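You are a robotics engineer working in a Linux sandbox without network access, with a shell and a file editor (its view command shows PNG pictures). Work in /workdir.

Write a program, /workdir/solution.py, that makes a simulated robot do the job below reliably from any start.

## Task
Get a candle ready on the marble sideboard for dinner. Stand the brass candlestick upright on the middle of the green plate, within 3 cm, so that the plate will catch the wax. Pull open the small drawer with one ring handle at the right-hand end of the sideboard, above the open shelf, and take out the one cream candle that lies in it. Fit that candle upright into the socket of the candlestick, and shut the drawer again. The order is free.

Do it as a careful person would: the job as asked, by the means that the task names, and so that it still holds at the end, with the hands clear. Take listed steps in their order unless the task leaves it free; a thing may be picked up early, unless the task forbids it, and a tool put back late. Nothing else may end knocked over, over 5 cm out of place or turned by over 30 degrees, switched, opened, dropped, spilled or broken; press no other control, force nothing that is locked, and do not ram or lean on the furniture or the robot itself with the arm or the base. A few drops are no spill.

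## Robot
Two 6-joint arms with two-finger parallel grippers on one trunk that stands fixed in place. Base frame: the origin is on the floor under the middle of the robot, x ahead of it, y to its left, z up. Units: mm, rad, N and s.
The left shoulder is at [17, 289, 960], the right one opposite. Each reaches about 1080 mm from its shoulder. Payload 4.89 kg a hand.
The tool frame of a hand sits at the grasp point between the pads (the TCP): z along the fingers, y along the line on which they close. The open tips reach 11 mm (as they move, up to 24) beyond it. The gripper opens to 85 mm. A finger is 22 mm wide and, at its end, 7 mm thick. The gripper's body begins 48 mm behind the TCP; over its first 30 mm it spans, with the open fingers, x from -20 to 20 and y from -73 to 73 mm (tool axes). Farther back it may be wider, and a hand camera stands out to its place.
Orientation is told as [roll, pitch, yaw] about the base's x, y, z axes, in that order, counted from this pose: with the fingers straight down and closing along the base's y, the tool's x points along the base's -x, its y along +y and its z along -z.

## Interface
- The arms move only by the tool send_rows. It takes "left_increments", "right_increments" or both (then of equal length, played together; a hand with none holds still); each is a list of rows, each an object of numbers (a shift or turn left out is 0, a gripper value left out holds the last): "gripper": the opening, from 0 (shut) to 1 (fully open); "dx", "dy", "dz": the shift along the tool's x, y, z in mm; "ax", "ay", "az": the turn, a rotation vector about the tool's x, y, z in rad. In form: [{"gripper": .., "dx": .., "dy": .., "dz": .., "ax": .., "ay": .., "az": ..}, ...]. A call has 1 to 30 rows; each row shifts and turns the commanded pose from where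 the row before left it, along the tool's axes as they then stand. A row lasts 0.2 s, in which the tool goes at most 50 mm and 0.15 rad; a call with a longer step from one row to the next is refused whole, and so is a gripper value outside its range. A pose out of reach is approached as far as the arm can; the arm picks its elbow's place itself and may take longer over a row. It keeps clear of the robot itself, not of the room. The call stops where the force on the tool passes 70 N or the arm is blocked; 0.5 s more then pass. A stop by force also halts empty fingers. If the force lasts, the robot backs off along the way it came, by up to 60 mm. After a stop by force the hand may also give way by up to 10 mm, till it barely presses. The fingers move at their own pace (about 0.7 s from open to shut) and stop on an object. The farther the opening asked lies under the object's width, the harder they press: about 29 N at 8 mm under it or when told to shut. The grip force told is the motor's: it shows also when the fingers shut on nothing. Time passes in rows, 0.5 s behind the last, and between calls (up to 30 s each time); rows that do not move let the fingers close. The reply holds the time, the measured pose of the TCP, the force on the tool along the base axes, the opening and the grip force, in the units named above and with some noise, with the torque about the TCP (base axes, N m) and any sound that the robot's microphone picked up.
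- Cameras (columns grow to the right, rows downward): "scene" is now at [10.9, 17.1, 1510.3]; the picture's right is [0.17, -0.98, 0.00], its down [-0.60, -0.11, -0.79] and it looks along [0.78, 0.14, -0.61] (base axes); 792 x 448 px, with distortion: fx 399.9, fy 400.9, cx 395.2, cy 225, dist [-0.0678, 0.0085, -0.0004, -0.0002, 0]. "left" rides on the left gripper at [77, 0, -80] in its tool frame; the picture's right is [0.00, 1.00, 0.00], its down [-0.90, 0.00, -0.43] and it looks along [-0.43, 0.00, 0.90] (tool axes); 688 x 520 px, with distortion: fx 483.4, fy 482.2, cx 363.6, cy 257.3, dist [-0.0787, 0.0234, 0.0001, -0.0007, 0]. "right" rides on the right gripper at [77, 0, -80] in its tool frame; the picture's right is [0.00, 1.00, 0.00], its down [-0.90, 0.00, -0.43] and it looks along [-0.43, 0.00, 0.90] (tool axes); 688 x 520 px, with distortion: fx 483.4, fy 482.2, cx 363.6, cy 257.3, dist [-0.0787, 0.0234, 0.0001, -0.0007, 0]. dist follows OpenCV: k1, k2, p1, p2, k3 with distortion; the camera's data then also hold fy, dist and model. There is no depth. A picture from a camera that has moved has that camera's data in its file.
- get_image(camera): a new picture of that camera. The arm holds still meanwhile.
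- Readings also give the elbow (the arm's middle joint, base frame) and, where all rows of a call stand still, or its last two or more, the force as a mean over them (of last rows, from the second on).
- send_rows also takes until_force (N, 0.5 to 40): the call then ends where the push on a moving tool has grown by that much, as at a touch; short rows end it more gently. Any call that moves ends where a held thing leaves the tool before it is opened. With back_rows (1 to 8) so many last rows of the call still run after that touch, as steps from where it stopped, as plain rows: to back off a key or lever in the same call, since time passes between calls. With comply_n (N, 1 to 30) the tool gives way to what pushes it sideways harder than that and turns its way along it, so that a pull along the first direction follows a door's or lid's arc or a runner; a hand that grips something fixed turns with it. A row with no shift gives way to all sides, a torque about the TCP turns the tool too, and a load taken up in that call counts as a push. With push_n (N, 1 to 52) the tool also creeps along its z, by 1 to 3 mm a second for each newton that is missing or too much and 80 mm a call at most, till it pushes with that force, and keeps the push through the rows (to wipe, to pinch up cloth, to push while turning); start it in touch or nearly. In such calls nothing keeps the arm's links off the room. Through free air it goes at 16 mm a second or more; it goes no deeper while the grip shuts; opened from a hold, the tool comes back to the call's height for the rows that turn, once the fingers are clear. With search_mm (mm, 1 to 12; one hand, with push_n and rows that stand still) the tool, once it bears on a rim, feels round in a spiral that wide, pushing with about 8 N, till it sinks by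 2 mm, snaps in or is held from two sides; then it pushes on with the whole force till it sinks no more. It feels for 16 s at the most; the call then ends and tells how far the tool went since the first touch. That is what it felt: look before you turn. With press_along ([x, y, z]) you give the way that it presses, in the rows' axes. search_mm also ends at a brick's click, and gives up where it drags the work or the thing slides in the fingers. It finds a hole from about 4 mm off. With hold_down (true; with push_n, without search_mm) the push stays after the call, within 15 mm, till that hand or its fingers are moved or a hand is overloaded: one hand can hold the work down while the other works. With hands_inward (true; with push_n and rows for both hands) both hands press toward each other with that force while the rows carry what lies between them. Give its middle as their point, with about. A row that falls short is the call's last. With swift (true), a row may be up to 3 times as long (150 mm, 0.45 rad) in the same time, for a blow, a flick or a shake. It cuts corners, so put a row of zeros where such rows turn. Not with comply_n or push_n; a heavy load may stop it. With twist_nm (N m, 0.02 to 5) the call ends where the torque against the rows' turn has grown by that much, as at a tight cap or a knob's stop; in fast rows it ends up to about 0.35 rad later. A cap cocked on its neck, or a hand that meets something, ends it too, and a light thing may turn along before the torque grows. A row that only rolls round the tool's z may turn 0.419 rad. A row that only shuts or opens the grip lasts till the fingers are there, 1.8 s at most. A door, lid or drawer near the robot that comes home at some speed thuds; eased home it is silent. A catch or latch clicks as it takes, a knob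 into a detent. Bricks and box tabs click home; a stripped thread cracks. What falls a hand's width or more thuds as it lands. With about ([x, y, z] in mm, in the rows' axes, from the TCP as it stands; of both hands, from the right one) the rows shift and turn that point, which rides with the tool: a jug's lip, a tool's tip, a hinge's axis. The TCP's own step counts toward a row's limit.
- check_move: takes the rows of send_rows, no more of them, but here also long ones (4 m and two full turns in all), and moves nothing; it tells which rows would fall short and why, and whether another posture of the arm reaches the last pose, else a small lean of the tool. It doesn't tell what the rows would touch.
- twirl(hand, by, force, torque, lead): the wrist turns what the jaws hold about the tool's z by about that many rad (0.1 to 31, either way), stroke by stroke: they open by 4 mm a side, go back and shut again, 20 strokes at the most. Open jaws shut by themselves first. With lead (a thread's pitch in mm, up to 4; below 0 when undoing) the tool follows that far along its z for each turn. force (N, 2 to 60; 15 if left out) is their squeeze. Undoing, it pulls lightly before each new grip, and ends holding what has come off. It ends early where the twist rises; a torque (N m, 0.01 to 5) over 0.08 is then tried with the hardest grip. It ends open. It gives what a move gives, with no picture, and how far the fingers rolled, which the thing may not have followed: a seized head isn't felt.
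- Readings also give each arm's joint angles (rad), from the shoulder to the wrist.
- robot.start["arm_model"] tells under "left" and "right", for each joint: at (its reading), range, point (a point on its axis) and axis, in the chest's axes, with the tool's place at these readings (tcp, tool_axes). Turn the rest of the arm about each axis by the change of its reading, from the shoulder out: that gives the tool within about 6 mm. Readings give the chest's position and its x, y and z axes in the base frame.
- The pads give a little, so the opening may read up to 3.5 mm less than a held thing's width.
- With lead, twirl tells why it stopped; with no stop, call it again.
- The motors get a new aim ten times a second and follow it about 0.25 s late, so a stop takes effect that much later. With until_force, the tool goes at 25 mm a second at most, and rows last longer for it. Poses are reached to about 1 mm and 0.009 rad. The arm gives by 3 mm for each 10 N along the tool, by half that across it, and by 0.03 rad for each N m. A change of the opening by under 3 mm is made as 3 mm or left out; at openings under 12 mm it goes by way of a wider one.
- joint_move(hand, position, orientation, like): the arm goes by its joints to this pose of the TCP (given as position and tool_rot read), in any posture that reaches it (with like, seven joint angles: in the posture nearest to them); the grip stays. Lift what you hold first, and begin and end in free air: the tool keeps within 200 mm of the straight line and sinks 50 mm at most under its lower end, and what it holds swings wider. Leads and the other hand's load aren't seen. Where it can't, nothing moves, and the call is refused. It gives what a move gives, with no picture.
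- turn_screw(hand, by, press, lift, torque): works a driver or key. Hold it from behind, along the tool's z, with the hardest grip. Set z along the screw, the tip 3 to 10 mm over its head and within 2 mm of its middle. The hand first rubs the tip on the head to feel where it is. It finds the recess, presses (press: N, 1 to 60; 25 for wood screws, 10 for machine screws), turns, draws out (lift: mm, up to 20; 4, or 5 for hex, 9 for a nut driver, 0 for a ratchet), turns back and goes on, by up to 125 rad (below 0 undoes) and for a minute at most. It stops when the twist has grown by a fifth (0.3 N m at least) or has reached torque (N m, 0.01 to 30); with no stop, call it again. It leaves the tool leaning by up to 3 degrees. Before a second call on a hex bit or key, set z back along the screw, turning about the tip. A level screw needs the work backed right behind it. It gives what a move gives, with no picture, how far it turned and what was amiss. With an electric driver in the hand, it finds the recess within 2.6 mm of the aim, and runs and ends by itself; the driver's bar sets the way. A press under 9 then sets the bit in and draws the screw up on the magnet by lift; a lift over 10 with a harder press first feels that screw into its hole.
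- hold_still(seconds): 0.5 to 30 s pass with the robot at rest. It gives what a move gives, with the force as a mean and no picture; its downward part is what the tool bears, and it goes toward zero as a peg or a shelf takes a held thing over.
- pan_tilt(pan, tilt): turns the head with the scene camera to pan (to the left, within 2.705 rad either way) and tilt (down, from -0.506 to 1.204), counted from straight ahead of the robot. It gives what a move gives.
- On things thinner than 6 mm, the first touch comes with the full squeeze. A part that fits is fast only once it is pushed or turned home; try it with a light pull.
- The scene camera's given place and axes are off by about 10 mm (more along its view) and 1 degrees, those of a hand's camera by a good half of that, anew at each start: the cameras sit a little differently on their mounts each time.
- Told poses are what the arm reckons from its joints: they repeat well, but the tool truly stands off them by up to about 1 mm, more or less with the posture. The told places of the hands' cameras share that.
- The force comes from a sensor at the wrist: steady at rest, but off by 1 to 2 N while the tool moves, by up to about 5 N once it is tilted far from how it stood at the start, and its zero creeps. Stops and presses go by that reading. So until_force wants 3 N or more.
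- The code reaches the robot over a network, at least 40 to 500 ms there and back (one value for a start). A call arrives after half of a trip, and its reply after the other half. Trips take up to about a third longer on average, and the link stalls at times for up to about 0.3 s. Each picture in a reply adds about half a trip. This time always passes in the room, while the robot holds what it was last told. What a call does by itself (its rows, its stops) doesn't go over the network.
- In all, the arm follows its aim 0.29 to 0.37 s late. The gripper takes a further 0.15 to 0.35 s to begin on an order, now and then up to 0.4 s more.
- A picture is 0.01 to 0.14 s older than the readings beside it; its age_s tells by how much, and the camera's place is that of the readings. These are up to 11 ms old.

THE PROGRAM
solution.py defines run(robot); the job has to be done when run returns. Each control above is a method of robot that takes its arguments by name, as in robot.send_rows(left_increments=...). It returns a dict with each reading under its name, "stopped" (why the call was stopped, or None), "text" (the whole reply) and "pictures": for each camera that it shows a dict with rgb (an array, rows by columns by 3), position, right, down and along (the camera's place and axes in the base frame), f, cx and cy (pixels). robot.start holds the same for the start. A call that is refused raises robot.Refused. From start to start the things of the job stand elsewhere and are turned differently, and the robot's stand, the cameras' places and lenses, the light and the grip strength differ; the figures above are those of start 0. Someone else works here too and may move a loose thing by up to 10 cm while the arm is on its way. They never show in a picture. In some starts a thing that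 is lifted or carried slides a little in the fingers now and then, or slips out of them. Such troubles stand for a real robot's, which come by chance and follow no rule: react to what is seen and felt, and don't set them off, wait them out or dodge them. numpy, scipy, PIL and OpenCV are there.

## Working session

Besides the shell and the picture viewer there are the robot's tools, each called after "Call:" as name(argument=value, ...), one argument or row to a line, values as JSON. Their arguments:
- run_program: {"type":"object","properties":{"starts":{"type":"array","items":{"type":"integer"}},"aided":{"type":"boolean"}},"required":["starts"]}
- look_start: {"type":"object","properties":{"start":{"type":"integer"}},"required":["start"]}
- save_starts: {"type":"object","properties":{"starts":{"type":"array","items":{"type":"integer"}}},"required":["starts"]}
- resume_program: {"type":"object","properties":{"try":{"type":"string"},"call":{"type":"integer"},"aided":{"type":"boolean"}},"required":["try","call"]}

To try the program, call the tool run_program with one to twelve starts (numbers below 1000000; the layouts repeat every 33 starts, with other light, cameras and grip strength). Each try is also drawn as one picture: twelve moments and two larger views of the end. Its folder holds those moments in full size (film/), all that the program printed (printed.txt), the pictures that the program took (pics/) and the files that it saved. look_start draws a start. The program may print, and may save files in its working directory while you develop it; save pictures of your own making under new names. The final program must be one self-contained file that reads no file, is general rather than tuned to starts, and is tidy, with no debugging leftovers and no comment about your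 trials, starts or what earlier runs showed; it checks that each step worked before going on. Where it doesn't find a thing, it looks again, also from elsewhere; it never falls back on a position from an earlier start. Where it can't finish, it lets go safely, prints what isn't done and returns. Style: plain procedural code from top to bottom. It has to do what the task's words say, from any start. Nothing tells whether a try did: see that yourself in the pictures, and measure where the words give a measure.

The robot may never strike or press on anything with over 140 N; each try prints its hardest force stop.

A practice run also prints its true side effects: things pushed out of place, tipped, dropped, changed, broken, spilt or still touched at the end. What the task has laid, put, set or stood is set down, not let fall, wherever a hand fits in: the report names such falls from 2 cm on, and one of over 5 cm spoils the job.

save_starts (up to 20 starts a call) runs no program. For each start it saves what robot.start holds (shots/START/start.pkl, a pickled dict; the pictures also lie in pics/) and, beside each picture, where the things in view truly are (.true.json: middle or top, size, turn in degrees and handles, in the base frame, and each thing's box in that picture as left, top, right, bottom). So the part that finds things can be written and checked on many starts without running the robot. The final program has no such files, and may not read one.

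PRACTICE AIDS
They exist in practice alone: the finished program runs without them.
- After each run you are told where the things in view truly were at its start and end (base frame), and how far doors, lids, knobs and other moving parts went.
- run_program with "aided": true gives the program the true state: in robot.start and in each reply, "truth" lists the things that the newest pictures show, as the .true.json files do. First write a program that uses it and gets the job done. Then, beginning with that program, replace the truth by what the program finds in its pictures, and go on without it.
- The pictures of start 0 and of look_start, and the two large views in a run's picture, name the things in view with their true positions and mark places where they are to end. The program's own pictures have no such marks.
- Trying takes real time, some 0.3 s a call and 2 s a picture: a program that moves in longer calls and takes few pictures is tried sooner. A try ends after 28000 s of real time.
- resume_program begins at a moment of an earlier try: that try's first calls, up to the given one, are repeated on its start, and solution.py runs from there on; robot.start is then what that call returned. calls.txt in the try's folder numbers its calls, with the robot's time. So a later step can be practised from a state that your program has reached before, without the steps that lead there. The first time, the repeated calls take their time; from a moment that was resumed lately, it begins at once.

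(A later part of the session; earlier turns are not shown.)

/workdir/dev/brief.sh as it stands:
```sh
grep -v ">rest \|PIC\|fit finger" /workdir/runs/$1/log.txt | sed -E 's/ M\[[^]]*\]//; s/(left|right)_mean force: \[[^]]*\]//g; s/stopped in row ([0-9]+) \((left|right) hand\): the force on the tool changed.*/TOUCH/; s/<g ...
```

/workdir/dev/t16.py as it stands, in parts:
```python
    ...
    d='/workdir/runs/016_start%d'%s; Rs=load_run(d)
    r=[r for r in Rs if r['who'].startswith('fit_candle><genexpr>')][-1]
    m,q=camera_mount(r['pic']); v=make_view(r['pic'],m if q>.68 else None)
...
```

```bash
cd /workdir; sh dev/brief.sh 018_start13 190 | grep -v "# fit candle 0.[5-6]" | grep -A70 "find_candle" | sed 's/fit_candle>//; s/take_candle>take_candle/take_candle/' | head -80
```

```text
56 find_candle>views_of>travel t131 r [530.5, -144.8, 1145.7] F[0.2, 0.3, 0.0] op85.3/0.0  
   # fit candle 0.99 [ 870.6  -185.35  805.92] err [-1.4  -1.15 -0.65]
   # fit candle 0.99 [ 870.29 -185.32  806.21] err [-1.71 -1.13 -0.48]
59 take_candle>travel t137 r [689.8, -184.4, 916.0] F[0.3, 1.0, -0.1] op50.0/0.0  
   # fit candle 1.0 [ 872.13 -184.23  806.02] err [ 0.13 -0.09 -0.04]
62 take_candle>move t140 r [711.8, -183.6, 836.1] F[0.1, 0.9, 0.5] op50.0/0.1  
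64 take_candle>move t144 r [711.5, -183.5, 818.1] F[0.4, 1.1, 1.6] op50.0/0.1 {'until_force': 4} TOUCH
66 take_candle>shift>move t146 r [711.4, -183.3, 822.1] F[0.4, 1.2, -0.1] op50.0/0.0  
67 take_candle>set_fingers t148 r [711.5, -183.3, 822.1] F[-0.1, 1.1, 0.6] op23.2/33.6   
68 take_candle t150 r [707.6, -183.1, 874.2] F[-0.2, 0.2, -0.4] op0.0/26.5  stopped in row 7 (right hand): the held thing left the tool; the commanded pose is now the 
69 take_candle>set_fingers t152 r [707.7, -183.1, 874.2] F[-0.2, 0.5, -0.4] op50.4/0.0   
70 take_candle>shift>move t153 r [707.5, -183.3, 984.7] F[-0.1, -0.5, 0.2] op50.4/0.1  
71 find_candle>views_of>travel t156 r [531.6, -145.5, 1148.1] F[0.1, 0.5, -0.2] op85.3/0.0  
   # fit candle 0.99 [ 864.99 -184.45  806.05] err [-2.01 -1.49 -0.56]
   # fit candle 0.99 [ 864.92 -184.44  806.16] err [-2.08 -1.5  -0.74]
74 take_candle>travel t161 r [684.9, -184.7, 916.6] F[0.0, 1.2, 0.2] op50.4/0.1  
   # fit candle 1.0 [ 866.7  -183.23  806.37] err [-0.3  -0.19  0.  ]
77 take_candle>move t165 r [707.0, -183.0, 837.4] F[0.1, 0.9, 0.3] op50.4/0.1  
79 take_candle>move t169 r [706.8, -182.8, 818.1] F[0.5, 1.1, 1.4] op50.4/0.1 {'until_force': 4} TOUCH
81 take_candle>shift>move t171 r [706.8, -183.0, 822.1] F[0.2, 1.0, -0.2] op50.4/0.1  
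82 take_candle>set_fingers t173 r [706.8, -183.1, 822.2] F[0.4, 0.9, 0.0] op23.2/34.1   
83 take_candle t175 r [702.4, -182.8, 874.8] F[0.3, 0.4, -0.5] op0.0/26.5  stopped in row 7 (right hand): the held thing left the tool; the commanded pose is now the m
84 take_candle>set_fingers t177 r [702.5, -182.7, 874.9] F[0.3, 0.5, -0.6] op50.0/0.0   
85 take_candle>shift>move t178 r [702.2, -182.8, 984.8] F[0.1, 0.8, -0.5] op50.0/0.1  
86 find_candle>views_of>travel t181 r [531.8, -145.0, 1147.4] F[-0.2, 0.5, -0.4] op85.3/0.1  
   # fit candle 0.99 [ 858.61 -184.58  806.27] err [-2.39 -0.92 -1.21]
   # fit candle 0.99 [ 858.39 -184.55  806.52] err [-2.6  -0.92 -1.17]
89 take_candle>travel t187 r [678.3, -184.3, 917.0] F[-0.2, 0.8, 0.8] op50.0/0.1  
   # fit candle 1.0 [ 860.68 -183.72  806.82] err [-0.32 -0.08 -0.5 ]
92 take_candle>move t190 r [700.9, -183.3, 837.6] F[-0.2, 1.2, 0.8] op50.0/0.1  
94 take_candle>move t194 r [700.3, -183.1, 818.1] F[0.2, 1.2, 1.3] op50.0/0.2 {'until_force': 4} TOUCH
96 take_candle>shift>move t197 r [700.3, -183.1, 822.4] F[0.3, 0.6, 0.1] op50.0/0.1  
97 take_candle>set_fingers t198 r [700.3, -183.2, 822.5] F[0.6, 0.3, -0.2] op23.2/33.6   
98 take_candle t200 r [695.6, -183.4, 877.3] F[-0.4, 0.2, -0.6] op0.0/27.9  stopped in row 7 (right hand): the held thing left the tool; the commanded pose is now the 
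99 take_candle>set_fingers t202 r [695.7, -183.2, 877.1] F[-0.3, -0.2, -0.4] op49.6/0.1   
100 take_candle>shift>move t204 r [695.8, -183.1, 987.4] F[0.0, 0.3, -0.1] op49.6/0.0  
101 find_candle>views_of>travel t206 r [531.5, -145.1, 1148.1] F[0.3, 0.6, -0.4] op85.3/0.0  
   # fit candle 0.97 [ 854.53 -184.26  806.12] err [-1.46 -1.1  -2.18]
   # fit candle 0.97 [ 854.7  -184.24  806.14] err [-1.29 -1.17 -3.05]
104 take_candle>travel t212 r [674.6, -185.5, 914.9] F[0.2, 1.3, 0.7] op50.4/0.0  
   # fit candle 1.0 [ 855.44 -183.2   806.93] err [-0.56  0.03  0.42]
107 take_candle>move t215 r [695.7, -184.1, 838.5] F[-0.1, 1.0, 0.7] op50.4/0.1  
109 take_candle>move t219 r [695.5, -184.2, 818.1] F[0.3, 1.6, 1.4] op50.4/0.1 {'until_force': 4} TOUCH
111 take_candle>shift>move t221 r [695.4, -184.3, 822.1] F[0.2, 1.2, 0.3] op50.4/0.1  
112 take_candle>set_fingers t223 r [695.5, -184.3, 822.2] F[0.0, 1.3, 1.4] op23.9/34.1   
113 take_candle t227 r [585.8, -184.3, 908.4] F[0.3, 0.2, -1.5] op23.9/34.1  
114 take_candle>move t229 r [585.3, -184.3, 1038.5] F[0.0, 0.1, -1.7] op23.9/33.5  
115 insert_candle>insert_candle>travel t237 r [897.8, -97.0, 1229.8] F[1.2, 2.0, -2.4] op23.9/33.3  
116 insert_candle>insert_candle>travel t240 r [955.7, -70.2, 1293.5] F[1.9, 2.3, -2.6] op23.9/33.8  
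117 insert_candle>insert_candle>socket_views>travel t247 l [828.8, -64.1, 1179.0] F[1.8, -0.8, 0.7] op85.3/0.0  
   # fit clear_stick 0.96 [964.61 -60.82 936.06] err [ 0.81 -1.62  0.06]
120 insert_candle>insert_candle>socket_views>travel t252 l [936.8, 74.0, 1177.9] F[0.9, -0.9, 1.0] op85.3/0.0  
   # fit clear_stick 0.9 [964.81 -59.29 937.  ] err [ 0.87 -0.32  1.  ]
   # fit butt 0.91 [ 965.68  -61.6  1132.04] err [ 0.16  0.05 -0.98]
   # fit butt 0.92 [ 965.69  -61.6  1132.04] err [ 0.16  0.05 -0.98]
   # candle over socket [ 0.72 -1.71 44.04] [0.15 0.85] held [-152.14    1.44   54.83] [ 0.97 -0.   -0.25]
123 insert_candle>insert_candle>hold_over_socket>shift>move t257 r [955.8, -70.6, 1293.1] F[1.7, 1.6, -2.2] op23.9/34.2   
124 insert_candle>insert_candle>hold_over_socket>move t258 r [956.1, -71.7, 1293.0] F[1.8, 2.1, -2.1] op23.9/33.9  
125 insert_candle>insert_candle>hold_over_socket>shift>move t261 r [955.6, -71.5, 1257.1] F[1.9, 1.6, -1.7] op23.9/33.8 {'until_force': 5} 
126 insert_candle>insert_candle>socket_views>travel t262 l [937.5, 73.2, 1178.2] F[1.0, -1.0, 1.3] op85.3/0.1  
   # fit clear_stick 0.88 [964.81 -59.32 937.3 ] err [ 0.88 -0.28  1.3 ]
129 insert_candle>insert_candle>socket_views>travel t269 l [829.0, -64.7, 1178.4] F[2.0, 0.1, 0.5] op85.3/0.0  
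   # fit clear_stick 0.94 [964.42 -60.71 935.98] err [ 0.65 -1.49 -0.02]
   # fit butt 0.9 [ 965.45  -59.79 1096.06] err [ 1.21 -0.43  0.06]
   # fit butt 0.9 [ 965.45  -59.79 1096.06] err [ 1.2  -0.43  0.06]
   # candle over socket [ 0.54 -0.03  8.06] [ 0.24 -0.21] held [-151.96    1.27   54.57] [ 0.97 -0.   -0.25]
132 insert_candle>insert_candle>hold_over_socket>shift>move t274 r [955.8, -71.7, 1256.8] F[1.8, 2.4, -2.1] op23.9/34.1   
133 insert_candle>insert_candle>hold_over_socket>move t275 r [955.9, -70.7, 1256.5] F[2.0, 2.2, -1.9] op23.9/33.6  
134 insert_candle>insert_candle>hold_over_socket>shift>move t276 r [955.2, -70.6, 1252.7] F[1.8, 1.8, -1.5] op23.9/33.7 {'until_force': 5} 
135 let_go>travel t285 r [703.8, -268.3, 1106.7] F[0.3, 0.3, -1.9] op23.7/34.5  
136 let_go>travel t288 r [584.4, -184.1, 1038.4] F[0.1, 0.1, -1.5] op23.7/34.1  
137 let_go t300 r [695.1, -183.5, 834.7] F[0.0, 0.8, -1.0] op23.7/33.7 {'until_force': 8} 
138 let_go>shift>move t302 r [695.4, -183.6, 821.7] F[0.4, 1.2, 1.2] op23.7/33.9 {'until_force': 4} TOUCH
139 let_go>set_fingers t304 r [695.4, -183.7, 821.7] F[0.4, 0.8, 0.6] op50.4/0.1   
140 let_go>shift>move t305 r [694.6, -184.6, 952.2] F[0.3, 1.6, -0.4] op50.4/0.1  
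141 let_go>back_away>set_fingers t307 r [694.8, -184.5, 951.8] F[-0.1, 1.6, -0.3] op85.3/0.1   
   # cpu 27.07
```

```bash
cd /workdir/dev; ls -la; wc -l p*.py; cat p1_motion.py
```

```text
total 13872
drwxr-xr-x 2 agent agent    4096 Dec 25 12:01 .
drwxr-xr-x 7 agent agent    4096 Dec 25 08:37 ..
-rw-r--r-- 1 agent agent  595370 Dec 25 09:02 b1r.png
-rw-r--r-- 1 agent agent  623742 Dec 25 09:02 b2r.png
-rw-r--r-- 1 agent agent    3328 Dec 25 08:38 base.py
-rw-r--r-- 1 agent agent     268 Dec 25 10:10 brief.sh
-rw-r--r-- 1 agent agent     216 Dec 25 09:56 build.sh
-rw-r--r-- 1 agent agent     679 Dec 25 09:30 data.py
-rw-r--r-- 1 agent agent    2652 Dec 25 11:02 devlog.py
-rw-r--r-- 1 agent agent     895 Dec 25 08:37 e1.py
-rw-r--r-- 1 agent agent    1000 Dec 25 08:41 e2.py
-rw-r--r-- 1 agent agent    1405 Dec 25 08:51 e3.py
-rw-r--r-- 1 agent agent    6613 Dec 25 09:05 e4.py
-rw-r--r-- 1 agent agent    8054 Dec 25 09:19 e5.py
-rw-r--r-- 1 agent agent    2978 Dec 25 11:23 faults.py
-rw-r--r-- 1 agent agent       0 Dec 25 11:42 faults.txt
-rw-r--r-- 1 agent agent     251 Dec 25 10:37 h1.py
-rw-r--r-- 1 agent agent    1596 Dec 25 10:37 harness.py
-rw-r--r-- 1 agent agent     911 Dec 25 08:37 k1.py
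-rw-r--r-- 1 agent agent     571 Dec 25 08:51 k2.py
-rw-r--r-- 1 agent agent    5854 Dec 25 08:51 kin.py
-rw-r--r-- 1 agent agent    1011 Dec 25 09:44 lay.py
-rw-r--r-- 1 agent agent    1523 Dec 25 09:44 lib.py
-rw-r--r-- 1 agent agent    1064 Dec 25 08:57 m2.py
-rw-r--r-- 1 agent agent    1048 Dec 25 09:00 m3.py
-rw-r--r-- 1 agent agent    1918 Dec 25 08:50 meas.py
-rw-r--r-- 1 agent agent   16016 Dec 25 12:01 p1_motion.py
-rw-r--r-- 1 agent agent   11198 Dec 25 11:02 p2_vision.py
-rw-r--r-- 1 agent agent   10727 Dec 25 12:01 p3_find.py
-rw-r--r-- 1 agent agent   22505 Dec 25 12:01 p4_task.py
-rw-r--r-- 1 agent agent 1409461 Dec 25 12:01 s.png
-rw-r--r-- 1 agent agent 2406938 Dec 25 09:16 s2.png
-rw-r--r-- 1 agent agent     588 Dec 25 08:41 sheet.py
-rw-r--r-- 1 agent agent 3218738 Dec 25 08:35 sheet0.png
-rw-r--r-- 1 agent agent 3130363 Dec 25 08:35 sheet1.png
-rw-r--r-- 1 agent agent 2478096 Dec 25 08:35 sheet2.png
-rw-r--r-- 1 agent agent   60687 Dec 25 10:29 sol_keep.py
-rw-r--r-- 1 agent agent    1343 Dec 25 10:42 summ.py
-rw-r--r-- 1 agent agent     528 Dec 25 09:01 t1.py
-rw-r--r-- 1 agent agent     591 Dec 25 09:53 t10.py
-rw-r--r-- 1 agent agent     729 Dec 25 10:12 t11.py
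-rw-r--r-- 1 agent agent    1029 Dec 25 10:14 t12.py
-rw-r--r-- 1 agent agent    1114 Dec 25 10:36 t13.py
-rw-r--r-- 1 agent agent     702 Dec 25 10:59 t14.py
-rw-r--r-- 1 agent agent    2055 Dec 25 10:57 t15.py
-rw-r--r-- 1 agent agent     720 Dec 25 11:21 t16.py
-rw-r--r-- 1 agent agent     321 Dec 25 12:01 t17.py
-rw-r--r-- 1 agent agent    1256 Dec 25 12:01 t18.py
-rw-r--r-- 1 agent agent    1085 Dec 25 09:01 t2.py
-rw-r--r-- 1 agent agent     678 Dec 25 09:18 t3.py
-rw-r--r-- 1 agent agent     787 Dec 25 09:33 t4.py
-rw-r--r-- 1 agent agent    1861 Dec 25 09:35 t5.py
-rw-r--r-- 1 agent agent    2202 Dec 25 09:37 t6.py
-rw-r--r-- 1 agent agent     775 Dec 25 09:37 t7.py
-rw-r--r-- 1 agent agent     739 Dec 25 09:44 t8.py
-rw-r--r-- 1 agent agent    1077 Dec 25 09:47 t9.py
-rw-r--r-- 1 agent agent    4881 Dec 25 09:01 vis.py
  371 p1_motion.py
  235 p2_vision.py
  215 p3_find.py
  488 p4_task.py
 1309 total
"""Stand the candlestick on the plate, fetch the candle from the drawer, fit it and shut the drawer."""
from itertools import product
from types import SimpleNamespace as Record

import cv2
import numpy as np
from scipy.ndimage import gaussian_filter1d
from scipy.spatial.transform import Rotation

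deg = np.radians
UP = np.array([0., 0., 1.])

# The robot (mm).
SIDE = {"left": -1., "right": 1.}
OTHER = {"left": "right", "right": "left"}
FINGERS_DOWN = np.diag([-1., 1., -1.])
UPPER_ARM, FOREARM, WRIST_SHIFT, WRIST_LINK, HAND_LENGTH = 425., 392., 134., 100., 242.
WIDE_OPEN, FINGER_TIP = 85., 11.
CAMERA_AT = np.array([77., 0., -80.])
CAMERA_AXES = np.array([[0., -.9012, -.4334], [1., 0., 0.], [0., -.4334, .9012]])
HAND_BALLS = np.array([[0, 0, -275, 45], [0, 0, -235, 48], [0, 0, -190, 45], [0, 0, -150, 43], [0, 0, -110, 43],
                       [0, 45, -70, 30], [0, -45, -70, 30], [0, 0, -70, 30], [77, 0, -88, 27], [45, 0, -105, 27],
                       [0, 50, -30, 20], [0, -50, -30, 20], [0, 46, 3, 14], [0, -46, 3, 14]], float)
NO_LOAD = np.zeros((0, 4))
PARKED = np.array([-.5, -.6, 2.05, 1.45, 1.57, 0.])

# The sizes of the things (mm). Round things are given as (height, radius) along their axis.
TOP = 930.
SLAB, SLAB_FRONT, SLAB_END = 22., 5.5, 203.5
RING_HEIGHT, RING_RADIUS, RING_TUBE = 832., 24.5, 3.3
DRAWER_HALF_WIDTH, DRAWER_FLOOR, DRAWER_RIM, DRAWER_PULL = 170., 793., 880., 385.
PLATE_RADIUS, PLATE_RIM, PLATE_FLOOR = 99.5, 19., 6.
STICK = np.array([[0, 52], [5.8, 53.5], [10.3, 40], [21.9, 20.2], [33.8, 10.8], [44.8, 15.7], [55.7, 8.8], [89.3, 11.8],
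                  [99.6, 16.8], [107.5, 9], [115.3, 25.4], [118.5, 26.7], [120.4, 15.8], [147.2, 15.9], [151.5, 18.8]])
STICK_HEIGHT, STICK_STEM, FOOT_RADIUS, SOCKET_DEPTH = 152., 88., 53., 32.
CANDLE = np.array([[0, 10.5], [3, 11.4], [30, 11.7], [40, 13.7], [112, 13.3], [182, 12.8], [252, 11.8], [328, 10.6],
                   [343, 8.4], [355, 4.4]])
CANDLE_LENGTH, CANDLE_MIDDLE, CANDLE_RADIUS = 356., 160., 13.
URNS = [(413., 265.), (413., 1050.)]


class Trouble(Exception):
    """A step that could not be done."""


# ---------------------------------------------------------------- geometry

def unit(v):
    v = np.asarray(v, float)
    return v / np.maximum(np.linalg.norm(v, axis=-1, keepdims=True), 1e-12)


def length(v):
    return float(np.linalg.norm(v))


def flat(v):
    return np.asarray(v) * [1., 1., 0.]


def level(heading):
    return np.array([np.cos(heading), np.sin(heading), 0.])


def heading_of(v):
    return float(np.arctan2(v[1], v[0]))


def turn(vector):
    return Rotation.from_rotvec(vector).as_matrix()


def turn_vector(R):
    return Rotation.from_matrix(R).as_rotvec()


def turn_between(a, b):
    axis = np.cross(a, b)
    return turn(unit(axis) * np.arctan2(length(axis), a @ b))


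def axes_at(heading):
    return np.column_stack([level(heading), np.cross(UP, level(heading)), UP])


def axes_along(z):
    return turn_between(UP, z)


def compose(a, b):
    """The pose b, given in the frame of the pose a."""
    return a[0] + a[1] @ b[0], a[1] @ b[1]


def inverse(a):
    return -a[1].T @ a[0], a[1].T


def hand_axes(heading, pitch):
    """Tool axes for fingers that point along heading and pitch below level, closing sideways."""
    z = level(heading) * np.cos(pitch) - UP * np.sin(pitch)
    y = np.cross(UP, level(heading))
    return np.column_stack([np.cross(y, z), y, z])


def camera_pose(target, heading, pitch, distance):
    """The tool pose at which the hand's camera looks at target along heading and pitch below level."""
    R = hand_axes(heading, pitch + np.arcsin(-CAMERA_AXES[0, 2]))
    return target - R @ (CAMERA_AXES[:, 2] * distance + CAMERA_AT), R


# ---------------------------------------------------------------- the arms and the room

def joints_for(bot, hand, p, R):
    """Joint angles, elbow up, for one or many tool poses; NaN where they are out of reach."""
    s, p = SIDE[hand], np.atleast_2d(p)
    R = np.broadcast_to(R, (len(p), 3, 3))
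    z = R[:, :, 2]
    wrist = p - HAND_LENGTH * z - bot.base[hand]
    with np.errstate(invalid="ignore"):
        swing = np.arctan2(wrist[:, 1], wrist[:, 0]) - np.arcsin(s * WRIST_SHIFT / np.hypot(wrist[:, 0], wrist[:, 1]))
        out = np.stack([np.cos(swing), np.sin(swing), 0 * swing], 1)
        bend = np.arccos(np.clip(s * (z * np.cross(UP, out)).sum(1), -1, 1))
        droop = np.arctan2(-(z * out).sum(1), -z[:, 2])
        link = out * np.cos(droop)[:, None] - UP * np.sin(droop)[:, None]
        end = wrist - WRIST_LINK * link
        far, high = (end * out).sum(1), end[:, 2]
        elbow = np.arccos((far ** 2 + high ** 2 - UPPER_ARM ** 2 - FOREARM ** 2) / (2 * UPPER_ARM * FOREARM))
        lean = np.arctan2(far, high) - np.arctan2(FOREARM * np.sin(elbow), UPPER_ARM + FOREARM * np.cos(elbow))
        roll = s * np.arctan2((link * R[:, :, 1]).sum(1), -(link * R[:, :, 0]).sum(1))
    return np.stack([s * swing, lean, elbow, lean + elbow - droop, bend, roll], 1)


def arm_chain(bot, hand, q):
    """Tool places, tool axes and the corners of the arm for rows of joint angles."""
    s, q = SIDE[hand], np.atleast_2d(q)
    swing, lean, elbow, wrist, bend, roll = q.T[:, :, None]
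    out = np.concatenate([np.cos(swing), s * np.sin(swing), 0 * swing], 1)
    inward = s * np.cross(UP, out)
    droop = lean + elbow - wrist
    upper = UPPER_ARM * (out * np.sin(lean) + UP * np.cos(lean))
    fore = FOREARM * (out * np.sin(lean + elbow) + UP * np.cos(lean + elbow))
    link = out * np.cos(droop) - UP * np.sin(droop)
    z = inward * np.cos(bend) - (UP * np.cos(droop) + out * np.sin(droop)) * np.sin(bend)
    x = -link * np.cos(roll) - s * np.cross(z, link) * np.sin(roll)
    shift = WRIST_SHIFT * inward
    corners = bot.base[hand] + np.stack([shift, shift + upper, upper, upper + fore, upper + fore + shift,
                                         upper + fore + shift + WRIST_LINK * link], 1)
    return corners[:, -1] + HAND_LENGTH * z, np.stack([x, np.cross(z, x), z], 2), corners


def arm_balls(bot, hand, q):
    """Balls (middles, radii) that cover the arm, the hand and its load; the first nine are the upper arm."""
    p, R, corners = arm_chain(bot, hand, q)
    middles, radii = [], []
    for i, (count, first, last) in enumerate([(7, 65, 60), (2, 65, 65), (7, 58, 42), (3, 48, 45), (2, 45, 45)]):
        t = np.linspace(0, 1, count)[None, :, None]
        middles.append(corners[:, i, None] * (1 - t) + corners[:, i + 1, None] * t)
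        radii.append(np.linspace(first, last, count))
    carried = np.vstack([HAND_BALLS, bot.load[hand]])
    middles.append(p[:, None] + np.einsum("nij,kj->nki", R, carried[:, :3]))
    return np.concatenate(middles, 1), np.concatenate(radii + [carried[:, 3]])


def box_distance(P, low, high):
    beyond = np.maximum(np.array(low) - P, P - np.array(high))
    return np.linalg.norm(np.maximum(beyond, 0), axis=-1) + np.minimum(beyond.max(-1), 0)


def post_distance(P, foot, radius, low, high):
    beyond = np.stack([np.linalg.norm((P - foot)[..., :2], axis=-1) - radius,
                       np.maximum(low - P[..., 2], P[..., 2] - high)], -1)
    return np.linalg.norm(np.maximum(beyond, 0), axis=-1) + np.minimum(beyond.max(-1), 0)


def room_distance(bot, P, ignore=()):
    """How far points are from the furniture, the things on it and the robot's trunk."""
    gaps = [box_distance(P, (-130, -560, 730), (185, 560, 800)), post_distance(P, np.zeros(3), 110, 0, 800),
            post_distance(P, np.array([-90., 0, 0]), 30, 0, 1450), post_distance(P, np.array([-80., 0, 0]), 135, 1420, 1600)]
    if bot.board is not None:
        local = (P - bot.board[0]) @ bot.board[1]
        gaps += [box_distance(local, (0, -200, 0), (600, 3000, TOP + bot.clutter)), 540 - local[..., 0],
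                 box_distance(local, (-500, -1200, 0), (600, -420, 1000))]
        if bot.drawer_out > 5 and "drawer" not in ignore:
            gaps.append(box_distance(local, (-bot.drawer_out, -DRAWER_HALF_WIDTH, 775), (0, DRAWER_HALF_WIDTH, DRAWER_RIM)))
    gaps += [post_distance(P, *post) for name, posts in bot.things.items() if name not in ignore for post in posts]
    return np.min(gaps, 0)


def clearance(bot, hand, q, ignore=()):
    """The least gap round the arm for rows of joint angles; far below 0 where the joints can't take them."""
    q = np.atleast_2d(q)
    usable = ((q > bot.limits[hand][:, 0]) & (q < bot.limits[hand][:, 1])).all(1)
    P, radii = arm_balls(bot, hand, np.nan_to_num(q))
    gap = (room_distance(bot, P, ignore) - radii).min(1)
    others, other_radii = arm_balls(bot, OTHER[hand], joints(bot, OTHER[hand]))
    between = np.linalg.norm(P[:, :, None] - others[0], axis=-1) - radii[:, None] - other_radii
    own = np.linalg.norm(P[:, 17:, None] - P[:, None, :7], axis=-1) - radii[17:, None] - radii[:7]
    plinth = post_distance(P[:, 13:], bot.base[hand], 80, 800, 1030) - radii[13:]
    wrist_out = np.linalg.norm((P[:, 20] - bot.base[hand])[:, :2], axis=1) - WRIST_SHIFT - 20
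    gap = np.min([gap, between.min((1, 2)) - 15, own.min((1, 2)) + 15, plinth.min(1), wrist_out], 0)
    return np.where(usable, gap, -1000.)


def joint_path(a, b):
    return np.linspace(a, b, int(np.abs(b - a).max() / .05) + 2)


def plan(bot, hand, goal):
    """Joint angles along a free way to goal: straight if that is free, else by one or two places between."""
    here = joints(bot, hand)
    here = np.clip(here, bot.limits[hand][:, 0] + 1e-3, bot.limits[hand][:, 1] - 1e-3)
    ends = np.array([here, goal])
    end_gaps = clearance(bot, hand, ends)

    def free(a, b):
        path = joint_path(a, b)
        away = np.abs(path[:, None] - ends).max(2)
        needed = np.minimum(30., (end_gaps - 4 + 60 * away).min(1))
        return all((clearance(bot, hand, path[k::4]) >= needed[k::4]).all() for k in range(min(4, len(path))))

    if free(here, goal):
        return joint_path(here, goal)
    chance = np.random.default_rng(0)
    between = here + (goal - here) * chance.random((1500, 1))
    between += chance.normal(size=between.shape) * chance.uniform(.1, .7, (len(between), 1))
    between = between[clearance(bot, hand, between) > 45]
    between = between[np.argsort(np.linalg.norm(between - here, axis=1) + np.linalg.norm(between - goal, axis=1))]
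    reached, reaching = [], []
    for via in between[:250]:
        first, last = free(here, via), free(via, goal)
        if first and last:
            return np.vstack([joint_path(here, via), joint_path(via, goal)[1:]])
        reached += [via] * first
        reaching += [via] * last
    for a, b in product(reached[:15], reaching[:15]):
        if free(a, b):
            return np.vstack([joint_path(here, a), joint_path(a, b)[1:], joint_path(b, goal)[1:]])
    return None


# ---------------------------------------------------------------- moving

def connect(robot):
    """Everything that the program knows about the robot and the room."""
    start = robot.start
    bot = Record(robot=robot, now=dict(start), aim={}, base={}, limits={}, mount={}, mount_quality={}, load={}, way_back={},
                 things={}, board=None, clutter=STICK_HEIGHT, drawer_out=0., plate=None, stick=None, candle_fitted=False)
    for hand in SIDE:
        model = start["arm_model"][hand]
        bot.base[hand] = np.array(start["chest position"]) + np.array(model["point"][0]) @ np.array(start["chest axes"])
        limits = np.delete(np.array(model["range"]), 2, 0) + [.04, -.04]
        limits[2, 0], limits[4] = .2, (.3, 2.8)
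        bot.limits[hand] = limits
        bot.aim[hand] = pose(bot, hand)
        bot.load[hand] = NO_LOAD
        bot.mount_quality[hand] = .68
    return bot


def pose(bot, hand):
    return (np.array(bot.now[hand + "_position"], float),
            Rotation.from_euler("xyz", bot.now[hand + "_tool_rot"]).as_matrix() @ FINGERS_DOWN)


def joints(bot, hand):
    return np.delete(np.array(bot.now[hand + "_joint angles"], float), 2)


def opening(bot, hand):
    return bot.now[hand + "_opening"]


def force(bot, hand):
    return np.array(bot.now[hand + "_ft_force"], float)


def send(bot, hand, rows, **options):
    reply = bot.robot.send_rows(**{hand + "_increments": rows}, **options)
    bot.now.update(reply)
    return reply["stopped"]


def follow(bot, hand, poses, step=45., spin=.14, width=None, **options):
    """Move the tool along straight lines through poses. Returns why it stopped early, or None."""
    (p0, R0), rows, aims = bot.aim[hand], [], []
    for p1, R1 in poses:
        twist = turn_vector(R0.T @ R1)
        count = max(1, int(np.ceil(max(length(p1 - p0) / step, length(twist) / spin))))
        for i in range(count):
            shift = (R0 @ turn(twist * i / count)).T @ (p1 - p0)
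            rows.append(dict(zip(("dx", "dy", "dz", "ax", "ay", "az"), (np.r_[shift, twist] / count).tolist())))
            aims.append((p0 + (p1 - p0) * (i + 1) / count, R0 @ turn(twist * (i + 1) / count)))
        p0, R0 = p1, R1
    if width is not None:
        rows[0]["gripper"] = width / WIDE_OPEN
    for first in range(0, len(rows), 30):
        stopped = send(bot, hand, rows[first:first + 30], **options)
        p, R = bot.aim[hand] = aims[first:first + 30][-1]
        reached, axes = pose(bot, hand)
        if stopped or length(reached - p) > 6 or length(turn_vector(R.T @ axes)) > .04:
            bot.aim[hand] = reached, axes
        if stopped or length(reached - p) > 15:
            return stopped or "fell short"
    return None


def move(bot, hand, p, R=None, **options):
    return follow(bot, hand, [(p, bot.aim[hand][1] if R is None else R)], **options)


def shift(bot, hand, by, **options):
    return move(bot, hand, bot.aim[hand][0] + by, **options)


def set_fingers(bot, hand, width):
    send(bot, hand, [{"gripper": width / WIDE_OPEN}])
    return opening(bot, hand)


def rest(bot, seconds=.5):
    bot.now.update(bot.robot.hold_still(seconds=seconds))


def travel(bot, hand, p, R, step=45., spin=.14, **options):
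    """Go to a pose by a planned free way. Returns why it didn't get there, or None."""
    goal = joints_for(bot, hand, p, R)[0]
    path = plan(bot, hand, goal) if clearance(bot, hand, goal)[0] > -100 else None
    if path is None:
        return "no free way"
    places, axes, _ = arm_chain(bot, hand, path)
    poses, last = [], 0
    for i in range(1, len(path) - 1):
        if length(places[i + 1] - places[last]) > step or length(turn_vector(axes[last].T @ axes[i + 1])) > spin:
            poses.append((places[i], axes[i]))
            last = i
    return follow(bot, hand, poses + [(p, R)], step, spin, **options)


def line_clearance(bot, hand, poses, ignore=()):
    """The least gap along straight lines through poses."""
    places, axes = [poses[0][0]], [poses[0][1]]
    for (p0, R0), (p1, R1) in zip(poses, poses[1:]):
        twist = turn_vector(R0.T @ R1)
        for t in np.linspace(0, 1, int(max(length(p1 - p0) / 25, length(twist) / .1)) + 2)[1:]:
            places.append(p0 + (p1 - p0) * t)
            axes.append(R0 @ turn(twist * t))
    q = joints_for(bot, hand, np.array(places), np.array(axes))
    if len(q) > 1 and not np.abs(np.diff(q, axis=0)).max() < .6:
        return -1000.
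    return float(clearance(bot, hand, q, ignore).min())


def park(bot, hand):
    """Fold the arm back, out of the way and out of the head's view."""
    places, axes, _ = arm_chain(bot, hand, PARKED)
    if length(pose(bot, hand)[0] - places[0]) > 10:
        stopped = travel(bot, hand, places[0], axes[0], width=WIDE_OPEN)
        if stopped:
            raise Trouble(f"the {hand} arm could not draw back: {stopped}")


def steer(bot, hand, point, goal):
    """Bring a point that rides with the tool to goal, as nearly as the arm can."""
    for gain in (1., .7, .5, .5, .5, .5):
        rest(bot)
        p, R = pose(bot, hand)
        miss = goal - p - R @ point
        log('miss', miss)
        if length(flat(miss)) < .45 and abs(miss[2]) < 1.2 or shift(bot, hand, gain * miss, step=10):
            return
```

```bash
cd /workdir/dev; cat p2_vision.py
```

```text
# ---------------------------------------------------------------- measuring in pictures

def make_view(picture, mount=None):
    """A picture with its lens and place. mount is the camera's shift and turn away from its told place."""
    at = np.array(picture["position"], float)
    axes = Rotation.from_matrix(np.column_stack([picture["right"], picture["down"], picture["along"]])).as_matrix()
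    if mount is not None:
        at, axes = compose((at, axes), mount)
    return Record(rgb=picture["rgb"].astype(np.float32), at=at, axes=axes, dist=[float(k) for k in picture["dist"]],
                  focal=(float(picture["f"]), float(picture["fy"])), centre=(float(picture["cx"]), float(picture["cy"])))


def project(view, P):
    """The pixels at which points appear."""
    across, down, depth = (view.axes.T @ (P - view.at).reshape(-1, 3).T).astype(np.float32)
    x, y = across / np.maximum(depth, .1), down / np.maximum(depth, .1)
    k1, k2, p1, p2, k3 = view.dist
    r2 = np.minimum(x * x + y * y, 3.)
    bulge = 1 + r2 * (k1 + r2 * (k2 + r2 * k3)) + 2 * (p1 * y + p2 * x)
    pixels = [(x * bulge + p2 * r2) * view.focal[0] + view.centre[0], (y * bulge + p1 * r2) * view.focal[1] + view.centre[1]]
    return np.clip(np.stack(pixels, -1), -9999, 9999).reshape(P.shape[:-1] + (2,))


def in_picture(view, P, margin=4):
    pixels = project(view, P)
    return ((pixels > margin) & (pixels < np.array(view.rgb.shape[1::-1]) - 1 - margin)).all(-1)


def sample(view, image, P, border=cv2.BORDER_REPLICATE):
    """The image at a table of points."""
    return cv2.remap(image, project(view, P), None, cv2.INTER_LINEAR, borderMode=border, borderValue=np.nan)


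def brass(rgb):
    return np.clip(((rgb[..., 0] - rgb[..., 2]) / (rgb.sum(-1) + 30) - .1) / .25, 0, 1)


def green(rgb):
    return np.clip((rgb[..., 1] - rgb[..., 0]) / (rgb.sum(-1) + 30) / .14, 0, 1)


def pale(rgb):
    return np.log(np.maximum(2 * rgb[..., 2] - rgb[..., 0], 0) + 50)


def bright(rgb):
    return np.log(rgb.mean(-1) + 25)


def dark(rgb):
    return -bright(rgb)


def straight_outline(view, p, R, edges):
    """Points and outward normals along edges (from, to, outward, count), given in the axes R at p."""
    points, normals = [], []
    for a, b, outward, count in edges:
        P = p + np.linspace(a, b, count) @ R.T
        N = unit(np.cross(P - view.at, P[-1] - P[0]))
        points.append(P)
        normals.append(N * np.sign(N @ R @ outward)[:, None])
    return np.concatenate(points), np.concatenate(normals)


def circle_outline(view, middle, R, radius, angles):
    """Points and outward normals on a circle round the third of the axes R."""
    outward = np.outer(np.cos(angles), R[:, 0]) + np.outer(np.sin(angles), R[:, 1])
    P = middle + radius * outward
    N = unit(np.cross(P - view.at, np.cross(R[:, 2], outward)))
    return P, N * np.sign((N * outward).sum(1))[:, None]


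def round_outline(view, foot, axis, profile, count):
    """Points and outward normals on the silhouette of a turned thing."""
    heights, radii = profile.T
    eye_height = (view.at - foot) @ axis
    toward = view.at - foot - eye_height * axis
    slopes = np.diff(radii) / np.diff(heights)
    grazing = np.arccos(np.clip((radii[:-1] + slopes * (eye_height - heights[:-1])) / length(toward), -1, 1))
    ends = np.pi * np.array([eye_height < heights[0], eye_height > heights[-1]])
    corners = np.stack([heights.repeat(2), radii.repeat(2), np.r_[ends[0], grazing.repeat(2), ends[1]]], 1)
    steps = np.diff(corners, axis=0)
    way = np.r_[0, np.cumsum(np.sqrt(steps[:, 0] ** 2 + steps[:, 1] ** 2 + (corners[1:, 1] * steps[:, 2]) ** 2) + 1e-6)]
    along = (np.arange(count) + .5) / count * way[-1] + [[0], [1e-3]]
    h, r, angle = (np.interp(along, way, column)[..., None] for column in corners.T)
    points, normals = [], []
    for side in (-1, 1):
        P, ahead = foot + h * axis + r * (np.cos(angle) * unit(toward) + side * np.sin(angle) * np.cross(axis, unit(toward)))
        points.append(P)
        normals.append(side * unit(np.cross(P - view.at, ahead - P)))
    P, N = np.concatenate(points), np.concatenate(normals)
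    probes = (P + 1.5 * N - foot)[:, None] + unit(P - view.at)[:, None] * np.linspace(-200, 200, 161)[:, None]
    probe_heights = probes @ axis
    probe_radii = np.linalg.norm(probes - probe_heights[..., None] * axis, axis=-1)
    clear = (probe_radii > np.interp(probe_heights, heights, radii, 0, 0)).all(1)
    return P[clear], N[clear]


def finger_outline(view, p, R):
    edges = []
    for s in (-1, 1):
        inner, tip = s * WIDE_OPEN / 2, FINGER_TIP
        edges += [((-11, inner, tip - 22), (-11, inner, tip - 7), (0, -s, 0), 12),
                  ((-5, inner, tip), (5, inner, tip), (0, -s, 0), 10),
                  ((9.3, inner + s, tip - 1.3), (9.3, inner + 5.5 * s, tip - 1.3), (0, 0, 1), 8),
                  ((11, inner + 1.3 * s, tip - 33), (11, inner + 1.3 * s, tip - 7), (0, s, 0), 12),
                  ((11, inner + 6.5 * s, tip - 33), (11, inner + 6.5 * s, tip - 17), (0, -s, 0), 8),
                  ((11, inner + 2 * s, tip - 37.5), (11, inner + 6 * s, tip - 37.5), (0, 0, 1), 4)]
    return straight_outline(view, p, R, edges)


def slab_outline(view, p, R):
    end = TOP - SLAB * ((view.at - p) @ R[:, 1] < -SLAB_END)
    front = TOP - SLAB * ((view.at - p) @ R[:, 0] < 0)
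    return straight_outline(view, p, R, [((-SLAB_FRONT, 15 - SLAB_END, front), (-SLAB_FRONT, 700, front), (-1, 0, 0), 60),
                                         ((15, -SLAB_END, end), (450, -SLAB_END, end), (0, -1, 0), 36)])


def ring_outline(view, p, R):
    angles = np.linspace(.5, 2 * np.pi - .5, 44)
    P, N = circle_outline(view, p, R[:, [2, 1, 0]], RING_RADIUS, angles)
    return np.vstack([P + RING_TUBE * N, P - RING_TUBE * N]), np.vstack([N, -N])


def plate_outline(view, p, R):
    return circle_outline(view, p + PLATE_RIM * R[:, 2], R, PLATE_RADIUS, np.linspace(0, 2 * np.pi, 90, endpoint=False))


def stick_outline(view, p, R):
    return round_outline(view, p, R[:, 2], STICK, 120)


def clear_stick_outline(view, p, R):
    """The candlestick's outline where no other brass stands behind it."""
    P, N = stick_outline(view, p, R)
    clear = brass(sample(view, view.rgb, (P + 5 * N)[None]))[0] < .75
    return P[clear], N[clear]


def candle_outline(view, p, R):
    return round_outline(view, p, R[:, 2], CANDLE, 120)


def candle_part_outline(view, p, R, low, high):
    P, N = round_outline(view, p, R[:, 2], CANDLE, 300)
    heights = (P - p) @ R[:, 2]
    return P[(heights > low) & (heights < high)], N[(heights > low) & (heights < high)]


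def butt_outline(view, p, R):
    return candle_part_outline(view, p, R, -1, 115)


def fitted_outline(view, p, R):
    return candle_part_outline(view, p, R, SOCKET_DEPTH + 2, 250)


def grid(*spans):
    """All sums of whole steps along directions; a span is (direction, reach, step)."""
    lines = [np.outer(np.arange(-(reach // step), reach // step + 1) * step, way) for way, reach, step in spans]
    return np.array([np.sum(parts, 0) for parts in product(*lines)])


def search(views, kind, outline, poses, shifts, gap):
    """The pose, among poses moved by shifts, at which the outline has the most of kind inside and the least outside."""
    images, best = [kind(cv2.GaussianBlur(view.rgb, (0, 0), 1.)) for view in views], (-np.inf, None)
    for p, R in poses:
        scores = np.zeros(len(shifts))
        for view, image in zip(views, images):
            P, N = outline(view, p, R)
            every = 1 + len(P) // 90
            inside, outside = (sample(view, image, shifts[:, None] + (P + side * gap * N)[::every], cv2.BORDER_CONSTANT)
                               for side in (-1, 1))
            scores += np.nan_to_num(np.clip(inside - outside, -.8, .8)).mean(1)
        if scores.max() > best[0]:
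            best = scores.max(), (p + shifts[scores.argmax()], R)
    return best[1]


def edge_offsets(view, kind, P, N, reach, finest=.4):
    """For each outline point: how many pixels outward the edge lies, how clear it is, and a pixel's size there."""
    pixel = np.maximum(1 / np.linalg.norm(project(view, P + N) - project(view, P), axis=1), finest)
    offsets = np.arange(-reach - 2.5, reach + 2.6, .5)
    colours = sample(view, view.rgb, P[:, None] + N[:, None] * (pixel[:, None] * offsets)[..., None])
    slope = np.linalg.norm(gaussian_filter1d(colours, 1.6, axis=1, order=1), axis=2)[:, 4:-4]
    likeness = kind(gaussian_filter1d(colours, 1.6, axis=1))
    score = slope * np.clip((likeness[:, :-8] - likeness[:, 8:]) / .25, .1, 1)
    rows, peak = np.arange(len(P)), score[:, 1:-1].argmax(1) + 1
    before, at, after = (slope[rows, peak + k] for k in (-1, 0, 1))
    fraction = np.clip(.5 * (after - before) / np.maximum(2 * at - before - after, 1e-6), -1, 1)
    return offsets[peak + 4] + .5 * fraction, np.clip(score[rows, peak] / 4, 0, 1), pixel


def fit(views, kind, outline, pose, slack, reaches=(8, 4, 2.5), finest=.4):
    """Move an outline onto the edges in the views. slack is its freedom along and round its own axes (mm, degrees).

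    Returns the pose and the share of the outline in sight that lies on a clear edge."""
    (p0, R0), slack = pose, np.r_[slack[:3], deg(slack[3:])]
    p, R, x = p0, R0, np.zeros(6)
    for reach in reaches:
        parts = []
        for view in views:
            P, N = outline(view, p, R)
            seen = in_picture(view, P)
            if seen.sum() < 15:
                return pose, 0.
            offsets, weights, pixel = edge_offsets(view, kind, P[seen], N[seen], reach, finest)
            leverage = np.hstack([N @ R0, np.cross(P - p, N) @ R0])[seen] * slack / pixel[:, None]
            parts.append((leverage, offsets, weights))
        leverage, offsets, weights = map(np.concatenate, zip(*parts))
        step = np.zeros(6)
        for scale in np.geomspace(reach, max(.7, reach / 5), 6):
            trust = weights / (1 + ((offsets - leverage @ step) / scale) ** 2) ** 2
            step = np.linalg.solve(leverage.T @ (leverage * trust[:, None]) + np.eye(6), leverage.T @ (trust * offsets) - x)
        x = x + step
        p, R = p0 + R0 @ (x * slack)[:3], R0 @ turn((x * slack)[3:])
    return (p, R), float(np.mean((np.abs(offsets - leverage @ step) < 1.3) & (weights > .5)))


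def corrected(view, seen, true):
    """The view with its camera moved so that a thing that it shows at the pose seen comes to lie at the pose true."""
    at, axes = compose(compose(true, inverse(seen)), (view.at, view.axes))
    return Record(**{**vars(view), "at": at, "axes": axes})


def camera_mount(picture):
    """How a hand's camera sits off its told place, from the open fingers in its picture; and how sure that is."""
    view = make_view(picture)
    tool = compose((view.at, view.axes), inverse((CAMERA_AT, CAMERA_AXES)))
    rough = search([view], dark, finger_outline, [tool], grid(*[(way, 18, 1.5) for way in view.axes.T]), 1.2)
    seen, quality = fit([view], dark, finger_outline, rough, (8, 8, 8, .6, .6, .6), (8, 4, 2.5, 2.5), finest=0)
    better = corrected(view, seen, tool)
    return compose(inverse((view.at, view.axes)), (better.at, better.axes)), quality
```

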